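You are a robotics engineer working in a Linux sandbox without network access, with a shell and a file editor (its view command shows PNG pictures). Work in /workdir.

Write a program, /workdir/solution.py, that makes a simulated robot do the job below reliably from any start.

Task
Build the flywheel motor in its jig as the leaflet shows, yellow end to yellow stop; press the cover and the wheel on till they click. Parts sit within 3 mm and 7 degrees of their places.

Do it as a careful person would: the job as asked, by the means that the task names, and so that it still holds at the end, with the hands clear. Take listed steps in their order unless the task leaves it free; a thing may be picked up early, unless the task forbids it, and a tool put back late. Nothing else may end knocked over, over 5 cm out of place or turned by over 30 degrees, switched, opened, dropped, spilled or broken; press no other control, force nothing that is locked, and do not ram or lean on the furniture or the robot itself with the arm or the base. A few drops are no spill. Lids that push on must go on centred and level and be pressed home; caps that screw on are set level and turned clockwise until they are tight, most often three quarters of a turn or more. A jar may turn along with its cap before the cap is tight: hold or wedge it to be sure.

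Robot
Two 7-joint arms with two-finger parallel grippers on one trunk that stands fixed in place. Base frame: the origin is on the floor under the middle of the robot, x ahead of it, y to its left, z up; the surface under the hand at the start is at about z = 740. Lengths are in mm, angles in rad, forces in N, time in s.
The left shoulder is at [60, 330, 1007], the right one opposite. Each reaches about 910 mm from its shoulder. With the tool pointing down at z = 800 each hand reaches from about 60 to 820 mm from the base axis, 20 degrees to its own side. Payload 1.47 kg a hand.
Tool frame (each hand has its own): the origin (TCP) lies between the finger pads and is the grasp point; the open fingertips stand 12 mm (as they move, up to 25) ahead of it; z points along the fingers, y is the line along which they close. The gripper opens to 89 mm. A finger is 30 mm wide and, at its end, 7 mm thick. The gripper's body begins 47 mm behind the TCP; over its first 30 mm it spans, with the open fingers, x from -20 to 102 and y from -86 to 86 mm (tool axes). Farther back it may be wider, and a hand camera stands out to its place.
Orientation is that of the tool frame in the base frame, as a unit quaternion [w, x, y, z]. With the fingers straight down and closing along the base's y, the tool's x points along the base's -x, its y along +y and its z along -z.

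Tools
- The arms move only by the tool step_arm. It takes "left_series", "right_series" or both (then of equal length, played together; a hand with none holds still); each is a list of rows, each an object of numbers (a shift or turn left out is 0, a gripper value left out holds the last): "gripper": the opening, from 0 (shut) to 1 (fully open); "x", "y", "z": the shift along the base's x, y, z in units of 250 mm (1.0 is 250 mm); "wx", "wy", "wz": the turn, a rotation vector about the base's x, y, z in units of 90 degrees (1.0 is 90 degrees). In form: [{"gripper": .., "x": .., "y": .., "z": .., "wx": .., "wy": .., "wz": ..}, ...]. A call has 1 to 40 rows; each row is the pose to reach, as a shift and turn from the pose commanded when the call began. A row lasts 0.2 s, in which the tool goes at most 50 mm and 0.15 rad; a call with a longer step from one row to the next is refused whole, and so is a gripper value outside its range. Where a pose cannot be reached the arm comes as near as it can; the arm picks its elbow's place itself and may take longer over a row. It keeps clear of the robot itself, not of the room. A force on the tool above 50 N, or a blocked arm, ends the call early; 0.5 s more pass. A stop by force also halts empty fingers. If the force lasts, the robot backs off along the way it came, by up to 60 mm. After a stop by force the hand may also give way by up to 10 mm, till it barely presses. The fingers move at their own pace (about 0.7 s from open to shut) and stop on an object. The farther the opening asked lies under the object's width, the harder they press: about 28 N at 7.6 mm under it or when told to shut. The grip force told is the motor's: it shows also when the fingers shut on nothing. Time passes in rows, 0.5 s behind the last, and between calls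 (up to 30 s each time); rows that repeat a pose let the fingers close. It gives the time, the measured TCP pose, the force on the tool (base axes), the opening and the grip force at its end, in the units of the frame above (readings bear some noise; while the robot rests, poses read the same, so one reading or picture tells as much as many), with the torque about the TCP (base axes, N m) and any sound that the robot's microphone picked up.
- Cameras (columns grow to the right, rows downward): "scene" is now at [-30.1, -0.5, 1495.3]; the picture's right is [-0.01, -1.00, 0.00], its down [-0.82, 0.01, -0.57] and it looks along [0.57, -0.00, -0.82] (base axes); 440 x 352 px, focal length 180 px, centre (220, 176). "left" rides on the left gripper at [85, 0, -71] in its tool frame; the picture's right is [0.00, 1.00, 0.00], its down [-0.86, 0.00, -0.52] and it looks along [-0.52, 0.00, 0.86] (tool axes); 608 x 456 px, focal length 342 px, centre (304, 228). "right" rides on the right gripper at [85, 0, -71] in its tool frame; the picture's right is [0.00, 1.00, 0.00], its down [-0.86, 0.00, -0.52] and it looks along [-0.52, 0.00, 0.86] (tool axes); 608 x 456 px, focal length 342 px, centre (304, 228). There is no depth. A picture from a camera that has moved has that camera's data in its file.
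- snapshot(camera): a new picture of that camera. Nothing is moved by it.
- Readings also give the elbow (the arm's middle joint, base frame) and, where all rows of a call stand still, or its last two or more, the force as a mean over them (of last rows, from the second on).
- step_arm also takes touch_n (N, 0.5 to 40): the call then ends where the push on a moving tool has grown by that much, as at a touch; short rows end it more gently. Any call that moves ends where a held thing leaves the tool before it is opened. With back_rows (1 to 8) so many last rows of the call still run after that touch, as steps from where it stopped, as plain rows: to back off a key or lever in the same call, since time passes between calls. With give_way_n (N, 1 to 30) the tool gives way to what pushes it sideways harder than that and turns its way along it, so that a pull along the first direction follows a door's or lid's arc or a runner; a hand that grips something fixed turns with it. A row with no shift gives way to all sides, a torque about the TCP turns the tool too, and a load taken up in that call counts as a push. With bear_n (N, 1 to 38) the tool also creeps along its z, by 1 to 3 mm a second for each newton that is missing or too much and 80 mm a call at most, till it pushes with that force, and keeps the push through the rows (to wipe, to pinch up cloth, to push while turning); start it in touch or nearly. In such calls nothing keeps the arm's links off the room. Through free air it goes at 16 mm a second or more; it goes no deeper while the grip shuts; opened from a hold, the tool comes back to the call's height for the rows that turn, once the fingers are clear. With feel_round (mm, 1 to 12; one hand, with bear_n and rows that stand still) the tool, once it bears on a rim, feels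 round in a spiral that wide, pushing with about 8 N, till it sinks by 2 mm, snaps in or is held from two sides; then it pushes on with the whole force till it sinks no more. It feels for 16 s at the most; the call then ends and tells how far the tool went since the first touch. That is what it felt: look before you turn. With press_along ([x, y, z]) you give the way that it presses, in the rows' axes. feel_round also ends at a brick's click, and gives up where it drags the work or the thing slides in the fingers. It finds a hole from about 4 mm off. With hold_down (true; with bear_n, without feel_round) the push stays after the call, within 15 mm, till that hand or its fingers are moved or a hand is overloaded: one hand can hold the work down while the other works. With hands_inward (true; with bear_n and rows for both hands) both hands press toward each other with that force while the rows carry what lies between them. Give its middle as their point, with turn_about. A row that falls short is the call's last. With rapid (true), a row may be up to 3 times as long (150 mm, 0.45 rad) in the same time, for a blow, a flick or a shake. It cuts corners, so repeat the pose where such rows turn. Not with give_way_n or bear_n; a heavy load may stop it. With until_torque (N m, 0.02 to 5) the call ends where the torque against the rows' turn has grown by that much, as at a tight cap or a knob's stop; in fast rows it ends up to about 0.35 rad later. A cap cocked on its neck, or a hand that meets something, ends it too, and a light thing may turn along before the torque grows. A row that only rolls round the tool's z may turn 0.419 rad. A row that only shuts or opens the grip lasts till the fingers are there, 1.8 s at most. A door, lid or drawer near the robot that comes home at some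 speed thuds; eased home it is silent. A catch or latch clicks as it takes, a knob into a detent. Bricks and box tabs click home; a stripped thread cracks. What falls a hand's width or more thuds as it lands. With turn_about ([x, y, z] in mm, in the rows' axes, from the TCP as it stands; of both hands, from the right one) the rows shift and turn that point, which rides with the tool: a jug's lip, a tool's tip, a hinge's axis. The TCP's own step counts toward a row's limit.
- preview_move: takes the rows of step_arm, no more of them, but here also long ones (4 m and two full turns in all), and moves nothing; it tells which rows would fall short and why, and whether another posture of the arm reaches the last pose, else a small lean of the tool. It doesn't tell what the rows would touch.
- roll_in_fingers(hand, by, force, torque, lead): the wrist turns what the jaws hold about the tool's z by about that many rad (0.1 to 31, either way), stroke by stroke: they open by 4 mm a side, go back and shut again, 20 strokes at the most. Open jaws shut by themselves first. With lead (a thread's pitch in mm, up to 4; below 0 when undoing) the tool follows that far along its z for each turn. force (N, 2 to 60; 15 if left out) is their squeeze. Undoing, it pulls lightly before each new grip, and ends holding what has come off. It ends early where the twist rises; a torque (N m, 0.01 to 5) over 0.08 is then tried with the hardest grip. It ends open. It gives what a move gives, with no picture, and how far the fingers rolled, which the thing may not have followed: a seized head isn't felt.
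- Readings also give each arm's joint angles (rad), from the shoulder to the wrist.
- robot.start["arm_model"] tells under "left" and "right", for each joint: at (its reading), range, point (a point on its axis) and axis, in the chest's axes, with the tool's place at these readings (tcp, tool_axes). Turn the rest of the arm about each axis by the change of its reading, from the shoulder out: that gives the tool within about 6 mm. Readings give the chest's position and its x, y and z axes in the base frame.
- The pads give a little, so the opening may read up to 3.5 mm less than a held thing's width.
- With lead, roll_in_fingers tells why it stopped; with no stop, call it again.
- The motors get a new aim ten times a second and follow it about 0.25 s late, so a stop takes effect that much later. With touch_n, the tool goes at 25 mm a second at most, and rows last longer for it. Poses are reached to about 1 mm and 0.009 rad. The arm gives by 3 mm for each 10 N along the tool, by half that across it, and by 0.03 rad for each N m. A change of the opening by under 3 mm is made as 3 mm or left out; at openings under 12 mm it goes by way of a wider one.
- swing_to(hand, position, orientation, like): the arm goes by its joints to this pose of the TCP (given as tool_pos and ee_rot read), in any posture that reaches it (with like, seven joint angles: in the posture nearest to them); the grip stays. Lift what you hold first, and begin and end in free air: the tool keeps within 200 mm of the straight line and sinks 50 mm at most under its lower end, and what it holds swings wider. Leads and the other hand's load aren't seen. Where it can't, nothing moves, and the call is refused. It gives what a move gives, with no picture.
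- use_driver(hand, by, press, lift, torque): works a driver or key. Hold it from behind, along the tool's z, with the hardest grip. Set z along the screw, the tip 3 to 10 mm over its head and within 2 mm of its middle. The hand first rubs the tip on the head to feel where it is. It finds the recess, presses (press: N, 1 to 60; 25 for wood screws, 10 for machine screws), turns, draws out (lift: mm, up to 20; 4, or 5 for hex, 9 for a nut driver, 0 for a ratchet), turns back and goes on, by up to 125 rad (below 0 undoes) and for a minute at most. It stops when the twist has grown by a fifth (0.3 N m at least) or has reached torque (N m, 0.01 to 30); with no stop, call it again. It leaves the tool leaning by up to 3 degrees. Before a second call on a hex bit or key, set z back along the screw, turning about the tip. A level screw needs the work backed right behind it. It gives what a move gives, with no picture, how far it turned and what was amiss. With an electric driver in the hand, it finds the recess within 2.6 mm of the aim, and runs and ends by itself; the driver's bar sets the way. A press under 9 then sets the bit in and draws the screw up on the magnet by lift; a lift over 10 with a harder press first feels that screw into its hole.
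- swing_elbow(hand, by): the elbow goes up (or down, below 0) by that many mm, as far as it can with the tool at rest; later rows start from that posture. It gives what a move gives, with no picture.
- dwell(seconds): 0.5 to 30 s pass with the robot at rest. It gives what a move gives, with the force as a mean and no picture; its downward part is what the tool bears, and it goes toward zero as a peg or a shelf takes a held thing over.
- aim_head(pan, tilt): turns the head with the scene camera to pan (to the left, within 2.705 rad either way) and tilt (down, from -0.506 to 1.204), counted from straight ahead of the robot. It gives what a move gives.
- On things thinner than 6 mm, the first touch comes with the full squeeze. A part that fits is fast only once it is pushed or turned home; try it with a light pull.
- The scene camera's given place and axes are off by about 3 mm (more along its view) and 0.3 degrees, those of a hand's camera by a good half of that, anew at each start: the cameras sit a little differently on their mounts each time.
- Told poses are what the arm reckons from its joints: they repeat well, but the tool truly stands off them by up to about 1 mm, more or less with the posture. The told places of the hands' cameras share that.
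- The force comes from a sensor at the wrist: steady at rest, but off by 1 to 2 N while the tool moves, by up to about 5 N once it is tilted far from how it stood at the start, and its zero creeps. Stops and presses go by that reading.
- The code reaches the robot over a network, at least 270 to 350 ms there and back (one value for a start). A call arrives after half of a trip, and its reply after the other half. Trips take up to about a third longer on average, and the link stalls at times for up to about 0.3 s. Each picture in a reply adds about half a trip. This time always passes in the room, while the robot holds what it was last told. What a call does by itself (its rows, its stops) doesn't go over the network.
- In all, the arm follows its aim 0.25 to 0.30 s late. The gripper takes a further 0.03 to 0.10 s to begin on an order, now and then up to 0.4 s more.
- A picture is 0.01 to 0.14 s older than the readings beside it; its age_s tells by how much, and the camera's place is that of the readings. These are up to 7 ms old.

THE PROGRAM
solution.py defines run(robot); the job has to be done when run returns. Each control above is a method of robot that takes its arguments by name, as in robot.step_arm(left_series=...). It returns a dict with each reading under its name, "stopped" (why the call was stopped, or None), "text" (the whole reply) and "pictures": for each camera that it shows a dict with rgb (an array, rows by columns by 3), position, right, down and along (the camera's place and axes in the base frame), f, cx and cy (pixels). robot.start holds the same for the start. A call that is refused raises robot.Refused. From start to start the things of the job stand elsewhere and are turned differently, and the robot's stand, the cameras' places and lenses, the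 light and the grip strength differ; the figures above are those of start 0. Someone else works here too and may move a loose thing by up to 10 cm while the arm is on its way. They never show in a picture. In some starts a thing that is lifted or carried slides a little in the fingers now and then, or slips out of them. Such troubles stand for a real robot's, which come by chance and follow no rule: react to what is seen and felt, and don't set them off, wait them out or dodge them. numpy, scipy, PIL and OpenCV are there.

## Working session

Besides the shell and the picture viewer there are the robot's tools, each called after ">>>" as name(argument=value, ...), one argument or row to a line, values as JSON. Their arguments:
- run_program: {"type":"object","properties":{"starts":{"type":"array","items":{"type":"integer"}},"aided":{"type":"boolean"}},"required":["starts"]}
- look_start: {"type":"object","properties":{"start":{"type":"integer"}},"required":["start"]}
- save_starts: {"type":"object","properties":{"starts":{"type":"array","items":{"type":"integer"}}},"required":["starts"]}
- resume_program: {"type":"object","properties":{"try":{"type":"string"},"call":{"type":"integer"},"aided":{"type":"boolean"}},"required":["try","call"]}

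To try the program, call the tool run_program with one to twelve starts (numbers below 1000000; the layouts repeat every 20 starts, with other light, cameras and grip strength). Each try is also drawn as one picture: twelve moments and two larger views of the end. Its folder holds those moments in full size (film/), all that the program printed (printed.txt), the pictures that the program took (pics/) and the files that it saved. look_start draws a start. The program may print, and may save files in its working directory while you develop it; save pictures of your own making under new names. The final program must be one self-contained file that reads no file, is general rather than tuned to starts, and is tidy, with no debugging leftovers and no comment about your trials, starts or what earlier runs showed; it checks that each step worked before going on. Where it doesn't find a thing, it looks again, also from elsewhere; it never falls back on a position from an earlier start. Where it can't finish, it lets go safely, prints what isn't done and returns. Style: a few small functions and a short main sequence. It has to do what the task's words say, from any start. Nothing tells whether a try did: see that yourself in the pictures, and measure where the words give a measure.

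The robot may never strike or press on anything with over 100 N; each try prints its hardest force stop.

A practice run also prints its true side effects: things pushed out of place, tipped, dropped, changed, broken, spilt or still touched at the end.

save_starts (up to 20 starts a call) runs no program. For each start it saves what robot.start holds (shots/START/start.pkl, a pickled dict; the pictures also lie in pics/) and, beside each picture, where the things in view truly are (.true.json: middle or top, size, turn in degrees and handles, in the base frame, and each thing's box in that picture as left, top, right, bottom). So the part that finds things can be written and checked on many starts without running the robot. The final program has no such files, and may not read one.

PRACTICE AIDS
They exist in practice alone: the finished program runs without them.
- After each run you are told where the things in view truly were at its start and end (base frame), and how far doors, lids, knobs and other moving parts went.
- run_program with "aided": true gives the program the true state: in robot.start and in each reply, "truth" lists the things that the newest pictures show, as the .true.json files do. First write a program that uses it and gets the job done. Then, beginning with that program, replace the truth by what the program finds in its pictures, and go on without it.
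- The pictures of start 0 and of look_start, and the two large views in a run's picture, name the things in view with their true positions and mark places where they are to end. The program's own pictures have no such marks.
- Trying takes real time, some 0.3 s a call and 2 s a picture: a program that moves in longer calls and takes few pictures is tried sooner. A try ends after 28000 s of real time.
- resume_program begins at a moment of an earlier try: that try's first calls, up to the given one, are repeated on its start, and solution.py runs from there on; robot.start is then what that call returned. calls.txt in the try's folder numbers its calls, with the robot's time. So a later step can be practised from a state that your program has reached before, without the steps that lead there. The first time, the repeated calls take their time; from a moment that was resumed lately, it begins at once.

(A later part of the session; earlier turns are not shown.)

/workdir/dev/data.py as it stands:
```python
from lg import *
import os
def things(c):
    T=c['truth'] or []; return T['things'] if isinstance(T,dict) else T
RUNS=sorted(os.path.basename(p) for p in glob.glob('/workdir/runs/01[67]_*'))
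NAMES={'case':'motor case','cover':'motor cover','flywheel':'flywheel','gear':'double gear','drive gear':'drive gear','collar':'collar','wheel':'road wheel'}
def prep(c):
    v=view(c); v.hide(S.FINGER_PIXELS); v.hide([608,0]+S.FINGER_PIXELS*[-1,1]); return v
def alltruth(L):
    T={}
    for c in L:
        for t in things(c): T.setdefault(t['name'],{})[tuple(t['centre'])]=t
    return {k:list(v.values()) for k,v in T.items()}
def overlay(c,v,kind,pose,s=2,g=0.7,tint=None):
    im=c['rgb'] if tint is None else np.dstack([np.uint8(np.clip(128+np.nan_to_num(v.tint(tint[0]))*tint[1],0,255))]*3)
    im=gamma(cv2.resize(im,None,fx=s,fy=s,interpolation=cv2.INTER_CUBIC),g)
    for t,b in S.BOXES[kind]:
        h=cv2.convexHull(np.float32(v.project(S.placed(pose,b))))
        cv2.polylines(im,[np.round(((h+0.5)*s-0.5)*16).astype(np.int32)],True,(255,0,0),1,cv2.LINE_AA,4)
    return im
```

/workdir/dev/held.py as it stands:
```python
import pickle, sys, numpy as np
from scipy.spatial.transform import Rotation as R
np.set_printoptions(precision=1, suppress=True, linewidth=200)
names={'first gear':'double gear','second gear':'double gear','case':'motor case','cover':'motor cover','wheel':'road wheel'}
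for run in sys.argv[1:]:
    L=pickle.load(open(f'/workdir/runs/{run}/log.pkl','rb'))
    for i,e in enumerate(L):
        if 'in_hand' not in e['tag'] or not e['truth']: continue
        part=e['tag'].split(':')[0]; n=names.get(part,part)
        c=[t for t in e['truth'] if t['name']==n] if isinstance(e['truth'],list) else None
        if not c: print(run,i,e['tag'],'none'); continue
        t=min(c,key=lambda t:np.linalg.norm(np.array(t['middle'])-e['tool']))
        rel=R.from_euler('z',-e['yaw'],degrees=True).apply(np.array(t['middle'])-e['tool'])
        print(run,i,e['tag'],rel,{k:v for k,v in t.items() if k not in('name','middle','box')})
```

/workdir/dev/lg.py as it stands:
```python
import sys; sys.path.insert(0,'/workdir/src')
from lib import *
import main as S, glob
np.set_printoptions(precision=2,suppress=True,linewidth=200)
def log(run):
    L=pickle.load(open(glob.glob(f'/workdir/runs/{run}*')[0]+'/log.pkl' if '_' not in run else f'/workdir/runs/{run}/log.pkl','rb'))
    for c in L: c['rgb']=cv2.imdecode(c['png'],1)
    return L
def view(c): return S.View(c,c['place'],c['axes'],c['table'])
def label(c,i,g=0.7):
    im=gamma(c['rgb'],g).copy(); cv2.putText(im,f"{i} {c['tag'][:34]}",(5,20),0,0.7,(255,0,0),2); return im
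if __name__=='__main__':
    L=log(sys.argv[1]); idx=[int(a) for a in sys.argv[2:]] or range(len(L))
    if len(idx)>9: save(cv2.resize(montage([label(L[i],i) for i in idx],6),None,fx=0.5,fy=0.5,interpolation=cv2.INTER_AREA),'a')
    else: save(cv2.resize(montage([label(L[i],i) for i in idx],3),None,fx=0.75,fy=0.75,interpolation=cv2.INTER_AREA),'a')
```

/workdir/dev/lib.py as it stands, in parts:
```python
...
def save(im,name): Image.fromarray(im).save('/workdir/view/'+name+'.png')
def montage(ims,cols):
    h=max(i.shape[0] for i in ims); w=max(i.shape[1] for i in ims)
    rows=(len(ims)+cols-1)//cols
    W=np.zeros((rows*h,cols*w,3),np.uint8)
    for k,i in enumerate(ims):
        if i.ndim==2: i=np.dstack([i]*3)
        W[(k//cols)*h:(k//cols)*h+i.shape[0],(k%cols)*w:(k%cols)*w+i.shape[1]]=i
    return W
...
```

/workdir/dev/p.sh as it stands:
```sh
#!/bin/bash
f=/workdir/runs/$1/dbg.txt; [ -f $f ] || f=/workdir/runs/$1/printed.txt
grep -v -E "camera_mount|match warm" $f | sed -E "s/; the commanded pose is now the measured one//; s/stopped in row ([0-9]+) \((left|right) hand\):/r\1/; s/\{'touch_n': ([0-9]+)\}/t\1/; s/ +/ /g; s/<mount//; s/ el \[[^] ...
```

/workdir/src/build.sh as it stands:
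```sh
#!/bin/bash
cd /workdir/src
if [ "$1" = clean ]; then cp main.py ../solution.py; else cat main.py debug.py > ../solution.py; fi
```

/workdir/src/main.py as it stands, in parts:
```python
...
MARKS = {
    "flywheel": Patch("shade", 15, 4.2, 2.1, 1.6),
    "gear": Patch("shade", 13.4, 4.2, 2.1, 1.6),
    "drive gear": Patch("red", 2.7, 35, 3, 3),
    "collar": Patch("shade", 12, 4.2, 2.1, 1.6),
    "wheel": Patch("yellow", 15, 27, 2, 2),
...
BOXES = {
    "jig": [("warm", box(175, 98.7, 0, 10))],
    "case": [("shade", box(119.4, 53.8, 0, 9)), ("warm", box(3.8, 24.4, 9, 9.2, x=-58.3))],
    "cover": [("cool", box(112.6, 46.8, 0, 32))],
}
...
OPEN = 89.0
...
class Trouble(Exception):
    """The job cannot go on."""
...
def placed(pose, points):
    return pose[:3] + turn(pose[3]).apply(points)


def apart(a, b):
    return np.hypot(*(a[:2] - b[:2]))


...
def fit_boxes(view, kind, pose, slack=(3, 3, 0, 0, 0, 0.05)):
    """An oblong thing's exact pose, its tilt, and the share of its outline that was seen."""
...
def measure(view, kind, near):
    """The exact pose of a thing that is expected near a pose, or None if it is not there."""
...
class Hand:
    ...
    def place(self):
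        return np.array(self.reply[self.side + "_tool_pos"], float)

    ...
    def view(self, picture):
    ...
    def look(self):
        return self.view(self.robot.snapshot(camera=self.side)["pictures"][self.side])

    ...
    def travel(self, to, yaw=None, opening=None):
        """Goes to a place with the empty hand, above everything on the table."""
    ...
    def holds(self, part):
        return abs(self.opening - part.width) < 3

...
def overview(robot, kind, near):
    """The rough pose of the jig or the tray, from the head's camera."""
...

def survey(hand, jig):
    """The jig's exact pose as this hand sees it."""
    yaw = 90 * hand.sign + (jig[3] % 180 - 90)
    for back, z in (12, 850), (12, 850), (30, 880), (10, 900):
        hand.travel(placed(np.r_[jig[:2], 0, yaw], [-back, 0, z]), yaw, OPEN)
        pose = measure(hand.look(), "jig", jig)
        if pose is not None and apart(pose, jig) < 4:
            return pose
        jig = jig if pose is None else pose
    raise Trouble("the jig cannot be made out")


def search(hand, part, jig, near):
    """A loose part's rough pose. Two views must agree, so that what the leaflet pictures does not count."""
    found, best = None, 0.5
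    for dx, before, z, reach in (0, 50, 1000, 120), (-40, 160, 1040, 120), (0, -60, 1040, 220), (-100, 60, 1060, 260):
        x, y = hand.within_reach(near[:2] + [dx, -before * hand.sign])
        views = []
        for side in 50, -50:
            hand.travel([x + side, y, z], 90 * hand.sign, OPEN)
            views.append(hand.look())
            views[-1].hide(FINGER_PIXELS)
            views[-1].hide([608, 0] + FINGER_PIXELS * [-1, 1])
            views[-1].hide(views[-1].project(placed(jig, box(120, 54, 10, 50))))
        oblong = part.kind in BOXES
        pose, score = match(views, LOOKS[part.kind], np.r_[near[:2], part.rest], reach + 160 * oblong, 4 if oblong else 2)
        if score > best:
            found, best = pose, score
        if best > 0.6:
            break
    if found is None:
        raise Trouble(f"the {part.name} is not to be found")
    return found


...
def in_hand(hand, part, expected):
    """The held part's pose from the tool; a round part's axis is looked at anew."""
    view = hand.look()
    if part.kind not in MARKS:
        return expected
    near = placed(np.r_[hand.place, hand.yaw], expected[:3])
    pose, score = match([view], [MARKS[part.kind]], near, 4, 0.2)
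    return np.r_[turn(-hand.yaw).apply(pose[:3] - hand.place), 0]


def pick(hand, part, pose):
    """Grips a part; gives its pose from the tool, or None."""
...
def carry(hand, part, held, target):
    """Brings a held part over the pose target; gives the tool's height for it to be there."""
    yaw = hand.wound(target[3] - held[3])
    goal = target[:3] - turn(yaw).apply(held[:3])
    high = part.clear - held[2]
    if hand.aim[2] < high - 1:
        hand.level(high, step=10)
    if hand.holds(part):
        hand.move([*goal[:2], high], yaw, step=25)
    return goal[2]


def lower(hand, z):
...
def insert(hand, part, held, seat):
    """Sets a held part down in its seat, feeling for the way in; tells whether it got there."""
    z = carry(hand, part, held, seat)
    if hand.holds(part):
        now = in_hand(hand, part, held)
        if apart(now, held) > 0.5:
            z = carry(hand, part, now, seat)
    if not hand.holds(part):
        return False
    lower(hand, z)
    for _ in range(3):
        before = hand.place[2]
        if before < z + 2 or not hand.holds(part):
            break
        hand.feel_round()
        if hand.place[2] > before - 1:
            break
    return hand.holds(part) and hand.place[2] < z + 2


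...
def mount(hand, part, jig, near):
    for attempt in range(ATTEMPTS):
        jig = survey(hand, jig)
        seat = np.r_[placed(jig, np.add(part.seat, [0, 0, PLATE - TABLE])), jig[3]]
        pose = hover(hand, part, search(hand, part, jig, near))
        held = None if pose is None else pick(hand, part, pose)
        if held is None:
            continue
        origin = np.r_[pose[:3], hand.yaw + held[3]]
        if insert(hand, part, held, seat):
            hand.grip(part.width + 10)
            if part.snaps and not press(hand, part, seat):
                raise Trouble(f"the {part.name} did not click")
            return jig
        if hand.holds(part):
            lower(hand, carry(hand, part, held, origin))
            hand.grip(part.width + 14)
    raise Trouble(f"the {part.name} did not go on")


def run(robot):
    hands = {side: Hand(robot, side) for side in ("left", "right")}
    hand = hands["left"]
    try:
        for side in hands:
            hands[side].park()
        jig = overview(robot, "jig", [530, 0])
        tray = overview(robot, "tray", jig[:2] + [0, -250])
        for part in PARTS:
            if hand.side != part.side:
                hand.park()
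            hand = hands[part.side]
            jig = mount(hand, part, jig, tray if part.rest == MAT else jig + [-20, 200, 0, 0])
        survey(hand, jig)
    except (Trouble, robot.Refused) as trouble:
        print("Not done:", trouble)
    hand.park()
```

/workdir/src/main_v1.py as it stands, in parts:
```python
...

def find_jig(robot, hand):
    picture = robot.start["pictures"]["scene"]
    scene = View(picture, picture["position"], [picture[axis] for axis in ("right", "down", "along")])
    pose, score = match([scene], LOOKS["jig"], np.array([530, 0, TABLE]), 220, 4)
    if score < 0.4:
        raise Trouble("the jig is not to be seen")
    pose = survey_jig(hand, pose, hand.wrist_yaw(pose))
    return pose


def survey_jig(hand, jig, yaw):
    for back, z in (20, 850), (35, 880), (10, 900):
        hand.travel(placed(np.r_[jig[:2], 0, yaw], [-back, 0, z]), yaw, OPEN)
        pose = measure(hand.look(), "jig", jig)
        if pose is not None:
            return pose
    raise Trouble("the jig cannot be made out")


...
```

```bash
cd /workdir; sed -i "s/t\['middle'\]/t['centre']/g; s/{k:v for k,v in t.items() if k not in('name','middle','box')}/t['yaw'],t['tilt']/" dev/held.py; python3 dev/held.py 019_start3 019_start112 019_start1 019_start6 | cut -c1-200
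```

```text
019_start3 5 case:in_hand<pick<mount [ 1.5 -0.5 -9.7] 155.0 0
019_start3 6 case:in_hand<insert<mount [ 0.6  0.6 -9.2] -90.0 0
019_start3 11 flywheel:in_hand<pick<mount [ -1.1  -0.8 -23.6] -110.0 0
019_start3 12 flywheel:in_hand<insert<mount [ -1.3  -0.6 -26.4] -111.0 0
019_start112 4 case:in_hand<pick<mount [ 0.4  0.3 -8.9] 67.0 0
019_start112 5 case:in_hand<insert<mount [ 1.1  0.2 -9. ] -90.0 0
019_start112 10 flywheel:in_hand<pick<mount [ -0.1   0.5 -23.4] -79.0 0
019_start112 15 flywheel:in_hand<pick<mount [ -0.9   0.6 -24.5] -67.0 0
019_start112 16 flywheel:in_hand<insert<mount [ -1.4  -0.3 -23.4] -67.0 0
019_start112 21 first gear:in_hand<pick<mount [  0.4  -0.1 -23.6] -39.0 0
019_start112 22 first gear:in_hand<insert<mount [ -0.5   0.5 -23.6] -39.0 0
019_start112 27 second gear:in_hand<pick<mount [  0.2  -0.  -24.6] 1.0 1
019_start112 28 second gear:in_hand<insert<mount [  0.3   0.5 -25.4] 1.0 1
019_start112 33 drive gear:in_hand<pick<mount [ -0.4   0.3 -23. ] 41.0 0
019_start112 34 drive gear:in_hand<insert<mount [  0.   -0.4 -25.7] 34.0 0
019_start112 39 drive gear:in_hand<pick<mount [ -0.5  -0.4 -23.3] 34.0 1
019_start112 40 drive gear:in_hand<insert<mount [ -0.8  -0.  -22.6] 34.0 1
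019_start112 45 collar:in_hand<pick<mount [  0.8   0.6 -23.6] -78.0 1
019_start112 46 collar:in_hand<insert<mount [  0.6   0.4 -23.7] 102.0 0
019_start112 51 collar:in_hand<pick<mount [ -0.2   0.3 -23.4] -77.0 1
019_start112 52 collar:in_hand<insert<mount [ -1.   -0.3 -22.9] 103.0 1
019_start112 57 collar:in_hand<pick<mount [ -1.4   0.2 -23.2] -74.0 0
019_start112 58 collar:in_hand<insert<mount [ -2.   -0.4 -23.2] 106.0 0
019_start112 63 collar:in_hand<pick<mount [  0.6  -0.  -23.5] -73.0 0
019_start112 64 collar:in_hand<insert<mount [ -0.4   0.5 -23.9] 110.0 0
019_start112 69 collar:in_hand<pick<mount [  0.    0.2 -22.9] -69.0 0
019_start112 70 collar:in_hand<insert<mount [  0.1   0.2 -22.4] 111.0 0
019_start112 75 collar:in_hand<pick<mount [  0.4  -0.4 -24. ] -68.0 0
019_start112 76 collar:in_hand<insert<mount [  0.7  -0.  -20.5] 113.0 0
019_start1 5 case:in_hand<pick<mount [ 1.6 -0.5 -8. ] 103.0 0
019_start1 6 case:in_hand<insert<mount [ 0.3 -0.9 -9.2] -90.0 0
019_start1 11 flywheel:in_hand<pick<mount [ -0.4   0.1 -25. ] -95.0 0
019_start1 12 flywheel:in_hand<insert<mount [ -0.8   0.3 -23.8] -95.0 0
019_start1 17 first gear:in_hand<pick<mount [  0.5   0.2 -23.6] -55.0 0
019_start1 18 first gear:in_hand<insert<mount [ -0.5   0.2 -24.4] -55.0 0
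019_start1 23 second gear:in_hand<pick<mount [  0.    0.2 -23.6] -15.0 1
019_start1 24 second gear:in_hand<insert<mount [ -0.8  -0.  -23.7] -15.0 1
019_start1 29 drive gear:in_hand<pick<mount [ -0.1   0.  -22.9] 26.0 1
019_start1 30 drive gear:in_hand<insert<mount [ -0.9  -0.2 -23.1] 26.0 0
019_start1 36 collar:in_hand<pick<mount [  1.3  -0.5 -23.1] -95.0 0
019_start1 37 collar:in_hand<insert<mount [ -0.    0.1 -23. ] -95.0 0
019_start1 42 cover:in_hand<pick<mount [  0.9  -0.7 -19.6] 8.0 0
019_start1 43 cover:in_hand<insert<mount [  1.1   0.1 -19.8] -90.0 0
019_start1 48 wheel:in_hand<pick<mount [ -0.9   0.2 -17.8] -95.0 0
019_start1 49 wheel:in_hand<insert<mount [ -0.8   0.3 -18.3] 85.0 0
019_start6 4 case:in_hand<pick<mount [ 0.2  1.  -9.2] 171.0 0
019_start6 5 case:in_hand<insert<mount [ 1.   0.1 -8.5] -90.0 0
019_start6 10 flywheel:in_hand<pick<mount [  1.5   0.5 -23.8] -87.0 0
019_start6 11 flywheel:in_hand<insert<mount [  0.5  -0.3 -23.9] -87.0 0
019_start6 16 first gear:in_hand<pick<mount [ -0.1   0.1 -24.1] -47.0 0
019_start6 17 first gear:in_hand<insert<mount [ -0.3  -0.1 -24.6] -47.0 0
019_start6 22 second gear:in_hand<pick<mount [ -1.2  -0.1 -23.9] -7.0 0
019_start6 23 second gear:in_hand<insert<mount [ -1.3  -0.6 -23.8] -7.0 0
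019_start6 28 drive gear:in_hand<pick<mount [  0.7   0.3 -23.1] 33.0 1
019_start6 29 drive gear:in_hand<insert<mount [ -0.1   0.2 -22.5] 33.0 1
019_start6 34 collar:in_hand<pick<mount [ -0.3  -0.1 -23. ] -87.0 0
019_start6 35 collar:in_hand<insert<mount [ -1.2  -0.1 -23.1] -87.0 0
019_start6 42 cover:in_hand<pick<mount [  0.    1.  -19.7] 116.0 0
019_start6 43 cover:in_hand<insert<mount [ -0.2  -0.3 -19.3] -90.0 0
019_start6 48 wheel:in_hand<pick<mount [  0.7   0.7 -17.4] -87.0 0
019_start6 49 wheel:in_hand<insert<mount [  0.7  -0.2 -17.5] 93.0 0
```

```bash
cd /workdir; python3 - <<'E'
s=open('src/main.py').read()
a=s.index('def survey('); b=s.index('def search(')
s=s[:a]+'''def find_jig(robot, hand):
    """The empty jig's pose, the right way round."""
    near = overview(robot, "jig", [530, 0])
    for back, z in (12, 850), (12, 850), (30, 880), (10, 900):
        jig = measure(survey(hand, near, back, z), "jig", near)
        if jig is not None:
            return jig
    raise Trouble("the jig cannot be made out")


def survey(hand, jig, back=12, z=850):
    """A view along the jig."""
    yaw = 90 * hand.sign + (jig[3] % 180 - 90)
    hand.travel(placed(np.r_[jig[:2], 0, yaw], [-back, 0, z]), yaw, OPEN)
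    return hand.look()


'''+s[b:]
s=s.replace('''    view = hand.look()
    if part.kind not in MARKS:
        return expected
''','''    view = hand.look()
    if part.kind not in MARKS:
        return expected
''')
s=s.replace('''    if hand.holds(part):
        now = in_hand(hand, part, held)
        if apart(now, held) > 0.5:
            z = carry(hand, part, now, seat)
''','''    if hand.holds(part):
        in_hand(hand, part, held)
''')
s=s.replace("if before < z + 2 or not hand.holds(part):","if before < z + (2 if part.kind in BOXES else 6) or not hand.holds(part):")
s=s.replace("return hand.holds(part) and hand.place[2] < z + 2\n","return hand.holds(part) and hand.place[2] < z + 6\n")
s=s.replace("        jig = survey(hand, jig)\n","        jig = fit_boxes(survey(hand, jig), 'jig', jig)[0]\n")
s=s.replace('''        jig = overview(robot, "jig", [530, 0])
        tray = overview(robot, "tray", jig[:2] + [0, -250])
''','''        tray = overview(robot, "tray", [530, -250])
        jig = find_jig(robot, hand)
''')
open('src/main.py','w').write(s)
E
src/build.sh
```

```text
(no output)
```

>>> run_program(
  starts=[112,2,3,7,8,9,10,11,12,13,14,15],
  aided=true,
)

```text
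start 112: the program ran to its end; ended at 383 s after 204 calls; force stops 0; side effects: none; picture: runs/020_start112/film.png
truly, at the start (base frame, mm): motor case middle [707.0, 221.0, 755.0], turned 67.0 degrees; flywheel middle [651.0, -160.0, 751.0], turned -79.0 degrees; double gear middle [664.0, -219.0, 750.0], turned -39.0 degrees; double gear middle [584.0, -175.0, 750.0], turned 1.0 degrees; drive gear middle [673.0, -278.0, 757.0], turned 41.0 degrees; collar middle [594.0, -230.0, 750.0], turned -79.0 degrees; motor cover middle [486.0, 181.0, 756.0], turned 173.0 degrees; road wheel middle [606.0, -287.0, 751.0], turned -79.0 degrees; blue cub middle [569.0, -650.0, 762.0], turned -90.0 degrees; yellow cub middle [569.0, -700.0, 762.0], turned -76.0 degrees; cub tray middle [570.0, -700.0, 748.0], turned -90.0 degrees
truly, at the end (base frame, mm): motor case middle [600.0, 10.0, 765.0], turned -90.0 degrees; flywheel middle [600.0, 44.0, 761.0], turned -78.0 degrees; double gear middle [599.0, -1.0, 772.0], turned -38.0 degrees; double gear middle [603.0, 21.0, 767.0], turned 1.0 degrees; drive gear middle [600.0, -24.0, 784.0], turned 41.0 degrees; collar middle [600.0, 44.0, 775.0], turned -78.0 degrees; motor cover middle [600.0, 10.0, 769.0], turned -90.0 degrees; road wheel middle [600.0, -24.0, 794.0], turned -79.0 degrees

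start 2: the program ran to its end; ended at 449 s after 252 calls; force stops 0; side effects: none; picture: runs/020_start2/film.png
truly, at the start (base frame, mm): motor case middle [579.0, 129.0, 755.0], turned 26.0 degrees; flywheel middle [440.0, -279.0, 751.0], turned -71.0 degrees; double gear middle [461.0, -335.0, 750.0], turned -31.0 degrees; double gear middle [376.0, -303.0, 750.0], turned 9.0 degrees; drive gear middle [477.0, -393.0, 757.0], turned 49.0 degrees; collar middle [393.0, -355.0, 750.0], turned -71.0 degrees; motor cover middle [400.0, 77.0, 756.0], turned -21.0 degrees; road wheel middle [413.0, -411.0, 751.0], turned -71.0 degrees; gear tray middle [428.0, -346.0, 748.0], turned -71.0 degrees; leaflet middle [761.0, -206.0, 873.0], turned -104.0 degrees
truly, at the end (base frame, mm): motor case middle [500.0, -90.0, 765.0], turned -90.0 degrees; flywheel middle [500.0, -56.0, 761.0], turned -65.0 degrees; double gear middle [498.0, -102.0, 772.0], turned -31.0 degrees; double gear middle [503.0, -79.0, 767.0], turned 9.0 degrees; drive gear middle [500.0, -124.0, 784.0], turned 49.0 degrees; collar middle [500.0, -56.0, 775.0], turned -64.0 degrees; motor cover middle [500.0, -90.0, 769.0], turned -90.0 degrees; road wheel middle [500.0, -124.0, 794.0], turned -71.0 degrees; gear tray middle [428.0, -347.0, 748.0], turned -72.0 degrees

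start 3: the program ran to its end; ended at 365 s after 198 calls; force stops 0; side effects: none; picture: runs/020_start3/film.png
truly, at the start (base frame, mm): motor case middle [540.0, 305.0, 755.0], turned 156.0 degrees; flywheel middle [606.0, -159.0, 751.0], turned -109.0 degrees; double gear middle [589.0, -217.0, 750.0], turned -69.0 degrees; double gear middle [541.0, -139.0, 750.0], turned -29.0 degrees; drive gear middle [567.0, -273.0, 757.0], turned 11.0 degrees; collar middle [523.0, -191.0, 750.0], turned -109.0 degrees; motor cover middle [513.0, 154.0, 756.0], turned 64.0 degrees; road wheel middle [505.0, -247.0, 751.0], turned -109.0 degrees; gear tray middle [556.0, -206.0, 748.0], turned -109.0 degrees; leaflet middle [908.0, 81.0, 873.0], turned -81.0 degrees
truly, at the end (base frame, mm): motor case middle [601.0, 10.0, 765.0], turned -90.0 degrees; flywheel middle [601.0, 44.0, 761.0], turned -110.0 degrees; double gear middle [604.0, 21.0, 767.0], turned -68.0 degrees; double gear middle [599.0, -2.0, 772.0], turned -26.0 degrees; drive gear middle [601.0, -24.0, 784.0], turned 11.0 degrees; collar middle [601.0, 44.0, 775.0], turned -110.0 degrees; motor cover middle [601.0, 10.0, 769.0], turned -90.0 degrees; road wheel middle [601.0, -24.0, 794.0], turned -104.0 degrees

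start 7: the program ran to its end; ended at 348 s after 188 calls; force stops 0; side effects: none; picture: runs/020_start7/film.png
truly, at the start (base frame, mm): motor case middle [572.0, 229.0, 755.0], turned 103.0 degrees; flywheel middle [555.0, -205.0, 751.0], turned -98.0 degrees; double gear middle [549.0, -264.0, 750.0], turned -58.0 degrees; double gear middle [487.0, -197.0, 750.0], turned -18.0 degrees; drive gear middle [538.0, -323.0, 757.0], turned 22.0 degrees; collar middle [479.0, -252.0, 750.0], turned -98.0 degrees; motor cover middle [359.0, 198.0, 756.0], turned 109.0 degrees; road wheel middle [472.0, -310.0, 751.0], turned -98.0 degrees; gear tray middle [514.0, -259.0, 748.0], turned -98.0 degrees; leaflet middle [773.0, 11.0, 873.0], turned -99.0 degrees
truly, at the end (base frame, mm): motor case middle [500.0, 10.0, 765.0], turned -90.0 degrees; flywheel middle [500.0, 44.0, 761.0], turned -98.0 degrees; double gear middle [504.0, 21.0, 767.0], turned -58.0 degrees; double gear middle [499.0, -1.0, 772.0], turned -18.0 degrees; drive gear middle [500.0, -24.0, 784.0], turned 23.0 degrees; collar middle [500.0, 44.0, 775.0], turned -98.0 degrees; motor cover middle [500.0, 10.0, 769.0], turned -90.0 degrees; road wheel middle [500.0, -24.0, 794.0], turned -98.0 degrees; gear tray middle [514.0, -259.0, 748.0], turned -98.0 degrees

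start 8: the program ran to its end; ended at 437 s after 216 calls; force stops 0; side effects: none; picture: runs/020_start8/film.png
truly, at the start (base frame, mm): motor case middle [567.0, 331.0, 755.0], turned 102.0 degrees; flywheel middle [572.0, -117.0, 751.0], turned -69.0 degrees; double gear middle [596.0, -172.0, 750.0], turned -29.0 degrees; double gear middle [510.0, -144.0, 750.0], turned 11.0 degrees; drive gear middle [615.0, -230.0, 757.0], turned 51.0 degrees; collar middle [529.0, -195.0, 750.0], turned -69.0 degrees; motor cover middle [464.0, 40.0, 756.0], turned 164.0 degrees; road wheel middle [551.0, -250.0, 751.0], turned -69.0 degrees; gear tray middle [563.0, -185.0, 748.0], turned -69.0 degrees
truly, at the end (base frame, mm): motor case middle [601.0, 60.0, 765.0], turned -90.0 degrees; flywheel middle [600.0, 94.0, 761.0], turned -68.0 degrees; double gear middle [599.0, 49.0, 772.0], turned -29.0 degrees; double gear middle [604.0, 71.0, 767.0], turned -44.0 degrees; drive gear middle [601.0, 25.0, 784.0], turned 58.0 degrees; collar middle [600.0, 94.0, 775.0], turned -78.0 degrees; motor cover middle [601.0, 60.0, 769.0], turned -90.0 degrees; road wheel middle [601.0, 25.0, 794.0], turned -72.0 degrees

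start 9: the program ran to its end; ended at 331 s after 185 calls; force stops 0; side effects: none; picture: runs/020_start9/film.png
truly, at the start (base frame, mm): motor case middle [598.0, 153.0, 755.0], turned 41.0 degrees; flywheel middle [524.0, -254.0, 751.0], turned -106.0 degrees; double gear middle [510.0, -312.0, 750.0], turned -66.0 degrees; double gear middle [459.0, -237.0, 750.0], turned -26.0 degrees; drive gear middle [490.0, -369.0, 757.0], turned 14.0 degrees; collar middle [442.0, -289.0, 750.0], turned -106.0 degrees; motor cover middle [427.0, 34.0, 756.0], turned 77.0 degrees; road wheel middle [427.0, -346.0, 751.0], turned -106.0 degrees; gear tray middle [476.0, -302.0, 748.0], turned -106.0 degrees
truly, at the end (base frame, mm): motor case middle [550.0, -90.0, 765.0], turned -90.0 degrees; flywheel middle [551.0, -56.0, 761.0], turned -107.0 degrees; double gear middle [549.0, -101.0, 772.0], turned -66.0 degrees; double gear middle [553.0, -79.0, 767.0], turned -26.0 degrees; drive gear middle [551.0, -124.0, 784.0], turned 14.0 degrees; collar middle [551.0, -56.0, 775.0], turned -108.0 degrees; motor cover middle [550.0, -90.0, 769.0], turned -90.0 degrees; road wheel middle [551.0, -124.0, 794.0], turned -106.0 degrees; gear tray middle [476.0, -302.0, 748.0], turned -106.0 degrees

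start 10: the program ran to its end; ended at 366 s after 199 calls; force stops 0; side effects: none; picture: runs/020_start10/film.png
truly, at the start (base frame, mm): motor case middle [563.0, 328.0, 755.0], turned 109.0 degrees; flywheel middle [607.0, -217.0, 751.0], turned -105.0 degrees; double gear middle [593.0, -275.0, 750.0], turned -65.0 degrees; double gear middle [541.0, -201.0, 750.0], turned -25.0 degrees; drive gear middle [574.0, -332.0, 757.0], turned 15.0 degrees; collar middle [525.0, -254.0, 750.0], turned -105.0 degrees; motor cover middle [429.0, 1.0, 756.0], turned 64.0 degrees; road wheel middle [510.0, -311.0, 751.0], turned -105.0 degrees; gear tray middle [559.0, -266.0, 748.0], turned -105.0 degrees; leaflet middle [827.0, 118.0, 873.0], turned -89.0 degrees
truly, at the end (base frame, mm): motor case middle [550.0, 10.0, 765.0], turned -90.0 degrees; flywheel middle [551.0, 44.0, 761.0], turned -106.0 degrees; double gear middle [553.0, 21.0, 767.0], turned -66.0 degrees; double gear middle [549.0, -1.0, 772.0], turned -25.0 degrees; drive gear middle [550.0, -25.0, 784.0], turned 12.0 degrees; collar middle [551.0, 44.0, 775.0], turned -107.0 degrees; motor cover middle [550.0, 10.0, 769.0], turned -90.0 degrees; road wheel middle [550.0, -25.0, 794.0], turned -105.0 degrees

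start 11: the program ran to its end; ended at 382 s after 199 calls; force stops 0; side effects: none; picture: runs/020_start11/film.png
truly, at the start (base frame, mm): motor case middle [452.0, 329.0, 755.0], turned 6.0 degrees; flywheel middle [555.0, -182.0, 751.0], turned -112.0 degrees; double gear middle [534.0, -238.0, 750.0], turned -72.0 degrees; double gear middle [492.0, -157.0, 750.0], turned -32.0 degrees; drive gear middle [509.0, -292.0, 757.0], turned 8.0 degrees; collar middle [470.0, -208.0, 750.0], turned -112.0 degrees; motor cover middle [430.0, 165.0, 756.0], turned 156.0 degrees; road wheel middle [448.0, -263.0, 751.0], turned -112.0 degrees; gear tray middle [502.0, -224.0, 748.0], turned -112.0 degrees
truly, at the end (base frame, mm): motor case middle [550.0, 10.0, 765.0], turned -90.0 degrees; flywheel middle [550.0, 44.0, 761.0], turned -112.0 degrees; double gear middle [553.0, 21.0, 767.0], turned -72.0 degrees; double gear middle [549.0, -2.0, 772.0], turned -31.0 degrees; drive gear middle [551.0, -24.0, 784.0], turned 11.0 degrees; collar middle [550.0, 44.0, 775.0], turned -112.0 degrees; motor cover middle [550.0, 10.0, 769.0], turned -90.0 degrees; road wheel middle [551.0, -24.0, 794.0], turned -112.0 degrees; gear tray middle [502.0, -224.0, 748.0], turned -112.0 degrees

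start 12: the program ran to its end; ended at 397 s after 204 calls; force stops 0; side effects: none; picture: runs/020_start12/film.png
truly, at the start (base frame, mm): motor case middle [707.0, 221.0, 755.0], turned 67.0 degrees; flywheel middle [651.0, -160.0, 751.0], turned -79.0 degrees; double gear middle [664.0, -219.0, 750.0], turned -39.0 degrees; double gear middle [584.0, -175.0, 750.0], turned 1.0 degrees; drive gear middle [673.0, -278.0, 757.0], turned 41.0 degrees; collar middle [594.0, -230.0, 750.0], turned -79.0 degrees; motor cover middle [486.0, 181.0, 756.0], turned 173.0 degrees; road wheel middle [606.0, -287.0, 751.0], turned -79.0 degrees; gear tray middle [630.0, -226.0, 748.0], turned -79.0 degrees; leaflet middle [891.0, 88.0, 873.0], turned -87.0 degrees
truly, at the end (base frame, mm): motor case middle [601.0, 10.0, 765.0], turned -90.0 degrees; flywheel middle [601.0, 44.0, 761.0], turned -78.0 degrees; double gear middle [604.0, 21.0, 767.0], turned -38.0 degrees; double gear middle [599.0, -1.0, 772.0], turned 1.0 degrees; drive gear middle [601.0, -24.0, 784.0], turned 41.0 degrees; collar middle [601.0, 43.0, 775.0], turned -78.0 degrees; motor cover middle [601.0, 10.0, 769.0], turned -90.0 degrees; road wheel middle [601.0, -24.0, 794.0], turned -74.0 degrees

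start 13: the program ran to its end; ended at 373 s after 206 calls; force stops 0; side effects: none; picture: runs/020_start13/film.png
truly, at the start (base frame, mm): motor case middle [411.0, 84.0, 755.0], turned -129.0 degrees; flywheel middle [596.0, -161.0, 751.0], turned -106.0 degrees; double gear middle [582.0, -219.0, 750.0], turned -66.0 degrees; double gear middle [530.0, -144.0, 750.0], turned -26.0 degrees; drive gear middle [563.0, -276.0, 757.0], turned 14.0 degrees; collar middle [514.0, -197.0, 750.0], turned -106.0 degrees; motor cover middle [589.0, 315.0, 756.0], turned 57.0 degrees; road wheel middle [499.0, -254.0, 751.0], turned -106.0 degrees; gear tray middle [548.0, -210.0, 748.0], turned -106.0 degrees; leaflet middle [830.0, 99.0, 873.0], turned -89.0 degrees
truly, at the end (base frame, mm): motor case middle [551.0, 60.0, 765.0], turned -90.0 degrees; flywheel middle [550.0, 93.0, 761.0], turned -108.0 degrees; double gear middle [553.0, 70.0, 767.0], turned -66.0 degrees; double gear middle [549.0, 48.0, 772.0], turned -26.0 degrees; drive gear middle [550.0, 25.0, 784.0], turned 12.0 degrees; collar middle [550.0, 93.0, 775.0], turned -109.0 degrees; motor cover middle [551.0, 60.0, 769.0], turned -90.0 degrees; road wheel middle [550.0, 25.0, 794.0], turned -106.0 degrees

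start 14: the program ran to its end; ended at 231 s after 123 calls; force stops 0; side effects: none; picture: runs/020_start14/film.png
truly, at the start (base frame, mm): motor case middle [673.0, 247.0, 755.0], turned 9.0 degrees; flywheel middle [675.0, -178.0, 751.0], turned -98.0 degrees; double gear middle [668.0, -237.0, 750.0], turned -58.0 degrees; double gear middle [607.0, -170.0, 750.0], turned -18.0 degrees; drive gear middle [657.0, -296.0, 757.0], turned 22.0 degrees; collar middle [598.0, -225.0, 750.0], turned -98.0 degrees; motor cover middle [479.0, 223.0, 756.0], turned -129.0 degrees; road wheel middle [591.0, -283.0, 751.0], turned -98.0 degrees; gear tray middle [634.0, -232.0, 748.0], turned -98.0 degrees
truly, at the end (base frame, mm): motor case middle [600.0, 9.0, 765.0], turned 90.0 degrees; flywheel middle [660.0, -131.0, 763.0], turned -113.0 degrees; double gear middle [669.0, -237.0, 750.0], turned -58.0 degrees; double gear middle [607.0, -170.0, 750.0], turned -18.0 degrees; drive gear middle [657.0, -296.0, 757.0], turned 22.0 degrees; collar middle [599.0, -224.0, 750.0], turned -98.0 degrees; motor cover middle [479.0, 223.0, 756.0], turned -129.0 degrees; road wheel middle [591.0, -283.0, 751.0], turned -98.0 degrees
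Not done: the flywheel did not go on

start 15: the program ran to its end; ended at 355 s after 199 calls; force stops 0; side effects: none; picture: runs/020_start15/film.png
truly, at the start (base frame, mm): motor case middle [527.0, 246.0, 755.0], turned -109.0 degrees; flywheel middle [541.0, -271.0, 751.0], turned -101.0 degrees; double gear middle [532.0, -330.0, 750.0], turned -61.0 degrees; double gear middle [474.0, -260.0, 750.0], turned -21.0 degrees; drive gear middle [518.0, -389.0, 757.0], turned 19.0 degrees; collar middle [463.0, -314.0, 750.0], turned -101.0 degrees; motor cover middle [499.0, 76.0, 756.0], turned 50.0 degrees; road wheel middle [453.0, -372.0, 751.0], turned -101.0 degrees; gear tray middle [497.0, -324.0, 748.0], turned -101.0 degrees; leaflet middle [804.0, -39.0, 873.0], turned -92.0 degrees
truly, at the end (base frame, mm): motor case middle [550.0, -90.0, 765.0], turned -90.0 degrees; flywheel middle [551.0, -57.0, 761.0], turned -101.0 degrees; double gear middle [553.0, -80.0, 767.0], turned -61.0 degrees; double gear middle [549.0, -102.0, 772.0], turned -21.0 degrees; drive gear middle [550.0, -125.0, 784.0], turned 20.0 degrees; collar middle [550.0, -57.0, 775.0], turned -113.0 degrees; motor cover middle [550.0, -90.0, 769.0], turned -90.0 degrees; road wheel middle [550.0, -125.0, 794.0], turned -101.0 degrees; gear tray middle [498.0, -324.0, 748.0], turned -101.0 degrees
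```

```bash
cd /workdir; cat > dev/ev.sh <<'E'
#!/bin/bash
# irregular events of runs
for d in /workdir/runs/$1_start*; do r=$(basename $d); echo "== $r"; /workdir/dev/p.sh $r | grep -E "FEEL|left the tool|False|level<pick.*STOP|force|None$" | grep -v PARK | sed -E 's/r3 it sank and bears again.*the com/sank/; s/.the (left|right) tool went since the first touch//; s/ F \[[^]]*\]//' | cut -c1-150; done
E
chmod +x dev/ev.sh; dev/ev.sh 020
```

```text
== 020_start10
 287 FEEL at [550.5 7.3 789.1] [-0.6, -0.4, 2.0] 47.2 sankm [: [0.5, -2.6, -4.5]']
== 020_start11
 72 FEEL at [550.3 7.3 774.1] [0.5, 0.1, 1.1] 54.0 sankm [: [-1.1, -0.6, -3.8]']
 146 FEEL at [553.2 20.8 792.1] [-0.1, -0.6, 0.6] 10.4 sank [: [-1.6, -1.5, -19.9]']
 178 FEEL at [549.4 -2. 797. ] [0.4, -0.3, 0.6] 10.8 sank [: [-0.3, -0.2, -12.7]']
 225 FEEL at [551.9 -24.9 806.9] [-6.5, -0.2, 6.5] 8.0 [: [0.4, -0.3, -0.1]']
 259 FEEL at [551.3 42.7 797.9] [0.4, -0.2, 0.7] 12.0 sank [: [-0.3, 0.1, -9.4]']
== 020_start112
 51 l case:carry<insert to [599.9 9.8 803.4] yaw 168.9 err [ 54.1 104.7 0.6] op 0.0 STOP r15 the held thing left the tool 
 insert case False
== 020_start12
 69 FEEL at [599.7 11. 773.3] [-6.5, -4.3, 6.0] 54.1 [: [0.5, -0.1, -0.5]']
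 266 l cover:carry<insert to [599.3 9.3 839.8] yaw 196.0 err [-86.8 132.2 -0.1] op 0.0 STOP r4 the held thing left the tool 
 insert cover False
 320 FEEL at [599.6 10.9 793.7] [-0.2, 0.7, 4.8] 47.6 [: [-0.6, 1.0, -0.2]']
== 020_start13
 239 FEEL at [549.2 92.2 798.1] [0.9, 0.6, 0.4] 12.3 sank [: [-1.4, -1.8, 0.0]']
 351 FEEL at [551.6 24.9 812.7] [-0.2, 1.1, 0.8] 46.0 sank [: [1.1, -5.2, -9.2]']
== 020_start14
 58 FEEL at [599.5 13.7 773.9] [1.4, 0.1, 0.1] 54.0 sankm [: [-1.6, 1.3, -4.3]']
 106 FEEL at [599. 42.5 802.8] [0.1, 0.7, 0.2] 10.4 sank [: [-1.4, -0.8, 0.0]']
 insert flywheel False
 143 r flywheel:carry<insert to [600.1 41.7 820. ] yaw -90.3 err [ 43.4 -127.3 0. ] op 0.0 STOP r5 the held thing left the tool 
 insert flywheel False
 163 r flywheel:level<pick to [ 658. -141.9 775.7] yaw -90.0 err [ 1.2 -0.3 11.1] op 27.6 t5 STOP r8 touch 
 183 r flywheel:level<pick to [ 658.4 -141.6 775.7] yaw -90.0 err [ 0.7 0.4 11.1] op 28.4 t5 STOP r8 touch 
 206 r flywheel:level<pick to [ 659.2 -141.4 775.7] yaw -90.0 err [ 0.7 -0.1 11.3] op 27.6 t5 STOP r8 touch 
 223 r flywheel:level<pick to [ 659.8 -142.3 775.7] yaw -90.0 err [ 0.9 0.3 11.2] op 28.4 t5 STOP r8 touch 
== 020_start15
== 020_start2
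 106 r flywheel:carry<insert to [500.2 -56.3 821.1] yaw -90.2 err [ -29. -110.2 0.7] op 0.0 STOP r6 the held thing left the tool ['stops so far: 1']
 insert flywheel False
 140 r flywheel:level<pick to [ 456.5 -203.1 775.7] yaw -90.0 err [0.5 0.2 7.3] op 27.5 t5 STOP r9 touch ['stops so far: 1']
 192 FEEL at [500.1 -54.4 790.1] [0.5, -0.4, 0.1] 10.5 sank [: [0.3, 2.6, -27.0]']
 227 FEEL at [502.1 -78. 791.1] [-0.1, -0.5, 0.6] 10.9 sank [: [-0.7, -2.0, -19.9]']
 295 FEEL at [ 499. -126.4 807.2] [0.4, 0.0, 0.1] 8.2 sank [: [-0.9, -2.1, 0.2]']
== 020_start3
 103 FEEL at [599.8 42.4 785.6] [-0.3, 0.1, 1.2] 10.5 sank [: [-1.3, -1.2, 0.0]']
== 020_start7
 59 FEEL at [499.4 10.8 774.4] [1.1, -0.1, -0.1] 54.1 sankm [: [-1.3, 0.3, -2.5]']
== 020_start8
 298 FEEL at [599.7 59.1 801.6] [-3.3, 3.1, 6.9] 47.7 [: [-0.5, 0.1, -0.6]']
 insert cover False
 364 FEEL at [599.9 61.7 789.7] [0.5, -1.1, 0.9] 47.7 sankm [: [-2.5, 1.6, -6.6]']
== 020_start9
```

```bash
cd /workdir; head -50 runs/020_start14/dbg.txt | grep -E "match|fit_boxes|look" | cut -c1-150
```

```text
      match green [ 631.01 -216.07  740.      0.  ] 0.75
      match wood [598.  12. 740.  90.] 0.62
  look 0 :survey<find_jig
      match wood [601.  11. 740.  90.] 0.77
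      fit_boxes jig [600.38  10.53 740.    90.06] 0.0 0.88
      match warm [600.44 -50.97 740.     0.  ] -0.08
      match warm [600.31  75.62 740.     0.  ] 0.2
      fit_boxes jig [600.38  10.53 740.   270.06] 0.0 0.88
  look 1 case:survey<mount
      fit_boxes jig [599.62   9.95 740.   270.13] 0.0 0.99
  look 2 case:search<mount
  look 3 case:search<mount
      match dark [673.04 247.2  740.    10.  ] 0.77
  look 4 case:hover<mount
      match dark [675.13 248.29 740.    10.  ] 0.76
      fit_boxes case [675.42 247.17 740.     9.35] 0.0 0.6
      match warm [616.89 239.2  740.     0.  ] -0.02
      match warm [733.95 258.14 740.     0.  ] 0.02
      fit_boxes case [676.33 246.28 740.   189.54] 0.0 0.65
  look 5 case:in_hand<pick<mount
  look 6 case:in_hand<insert<mount
```

```bash
cd /workdir/dev; python3 - <<'E'
from data import *
L=log('020_start14')
c=L[4]; v=view(c)
t=[t for t in things(c) if t['name']=='motor case'][0]; print(t)
a=overlay(c,v,'case',np.array([675.42,247.17,740,9.35]),s=1)
b=overlay(c,v,'case',np.array([*t['centre'][:2],740,t['yaw']]),s=1,tint=('warm',200))
save(montage([a,b,label(L[5],5),label(L[6],6)],2),'a')
E
```

```text
{'name': 'motor case', 'centre': [673.0, 247.0, 755.0], 'size': [120.0, 54.0, 31.0], 'yaw': 9.0, 'tilt': 0, 'foot_top_z': [740.0, 771.0]}
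```

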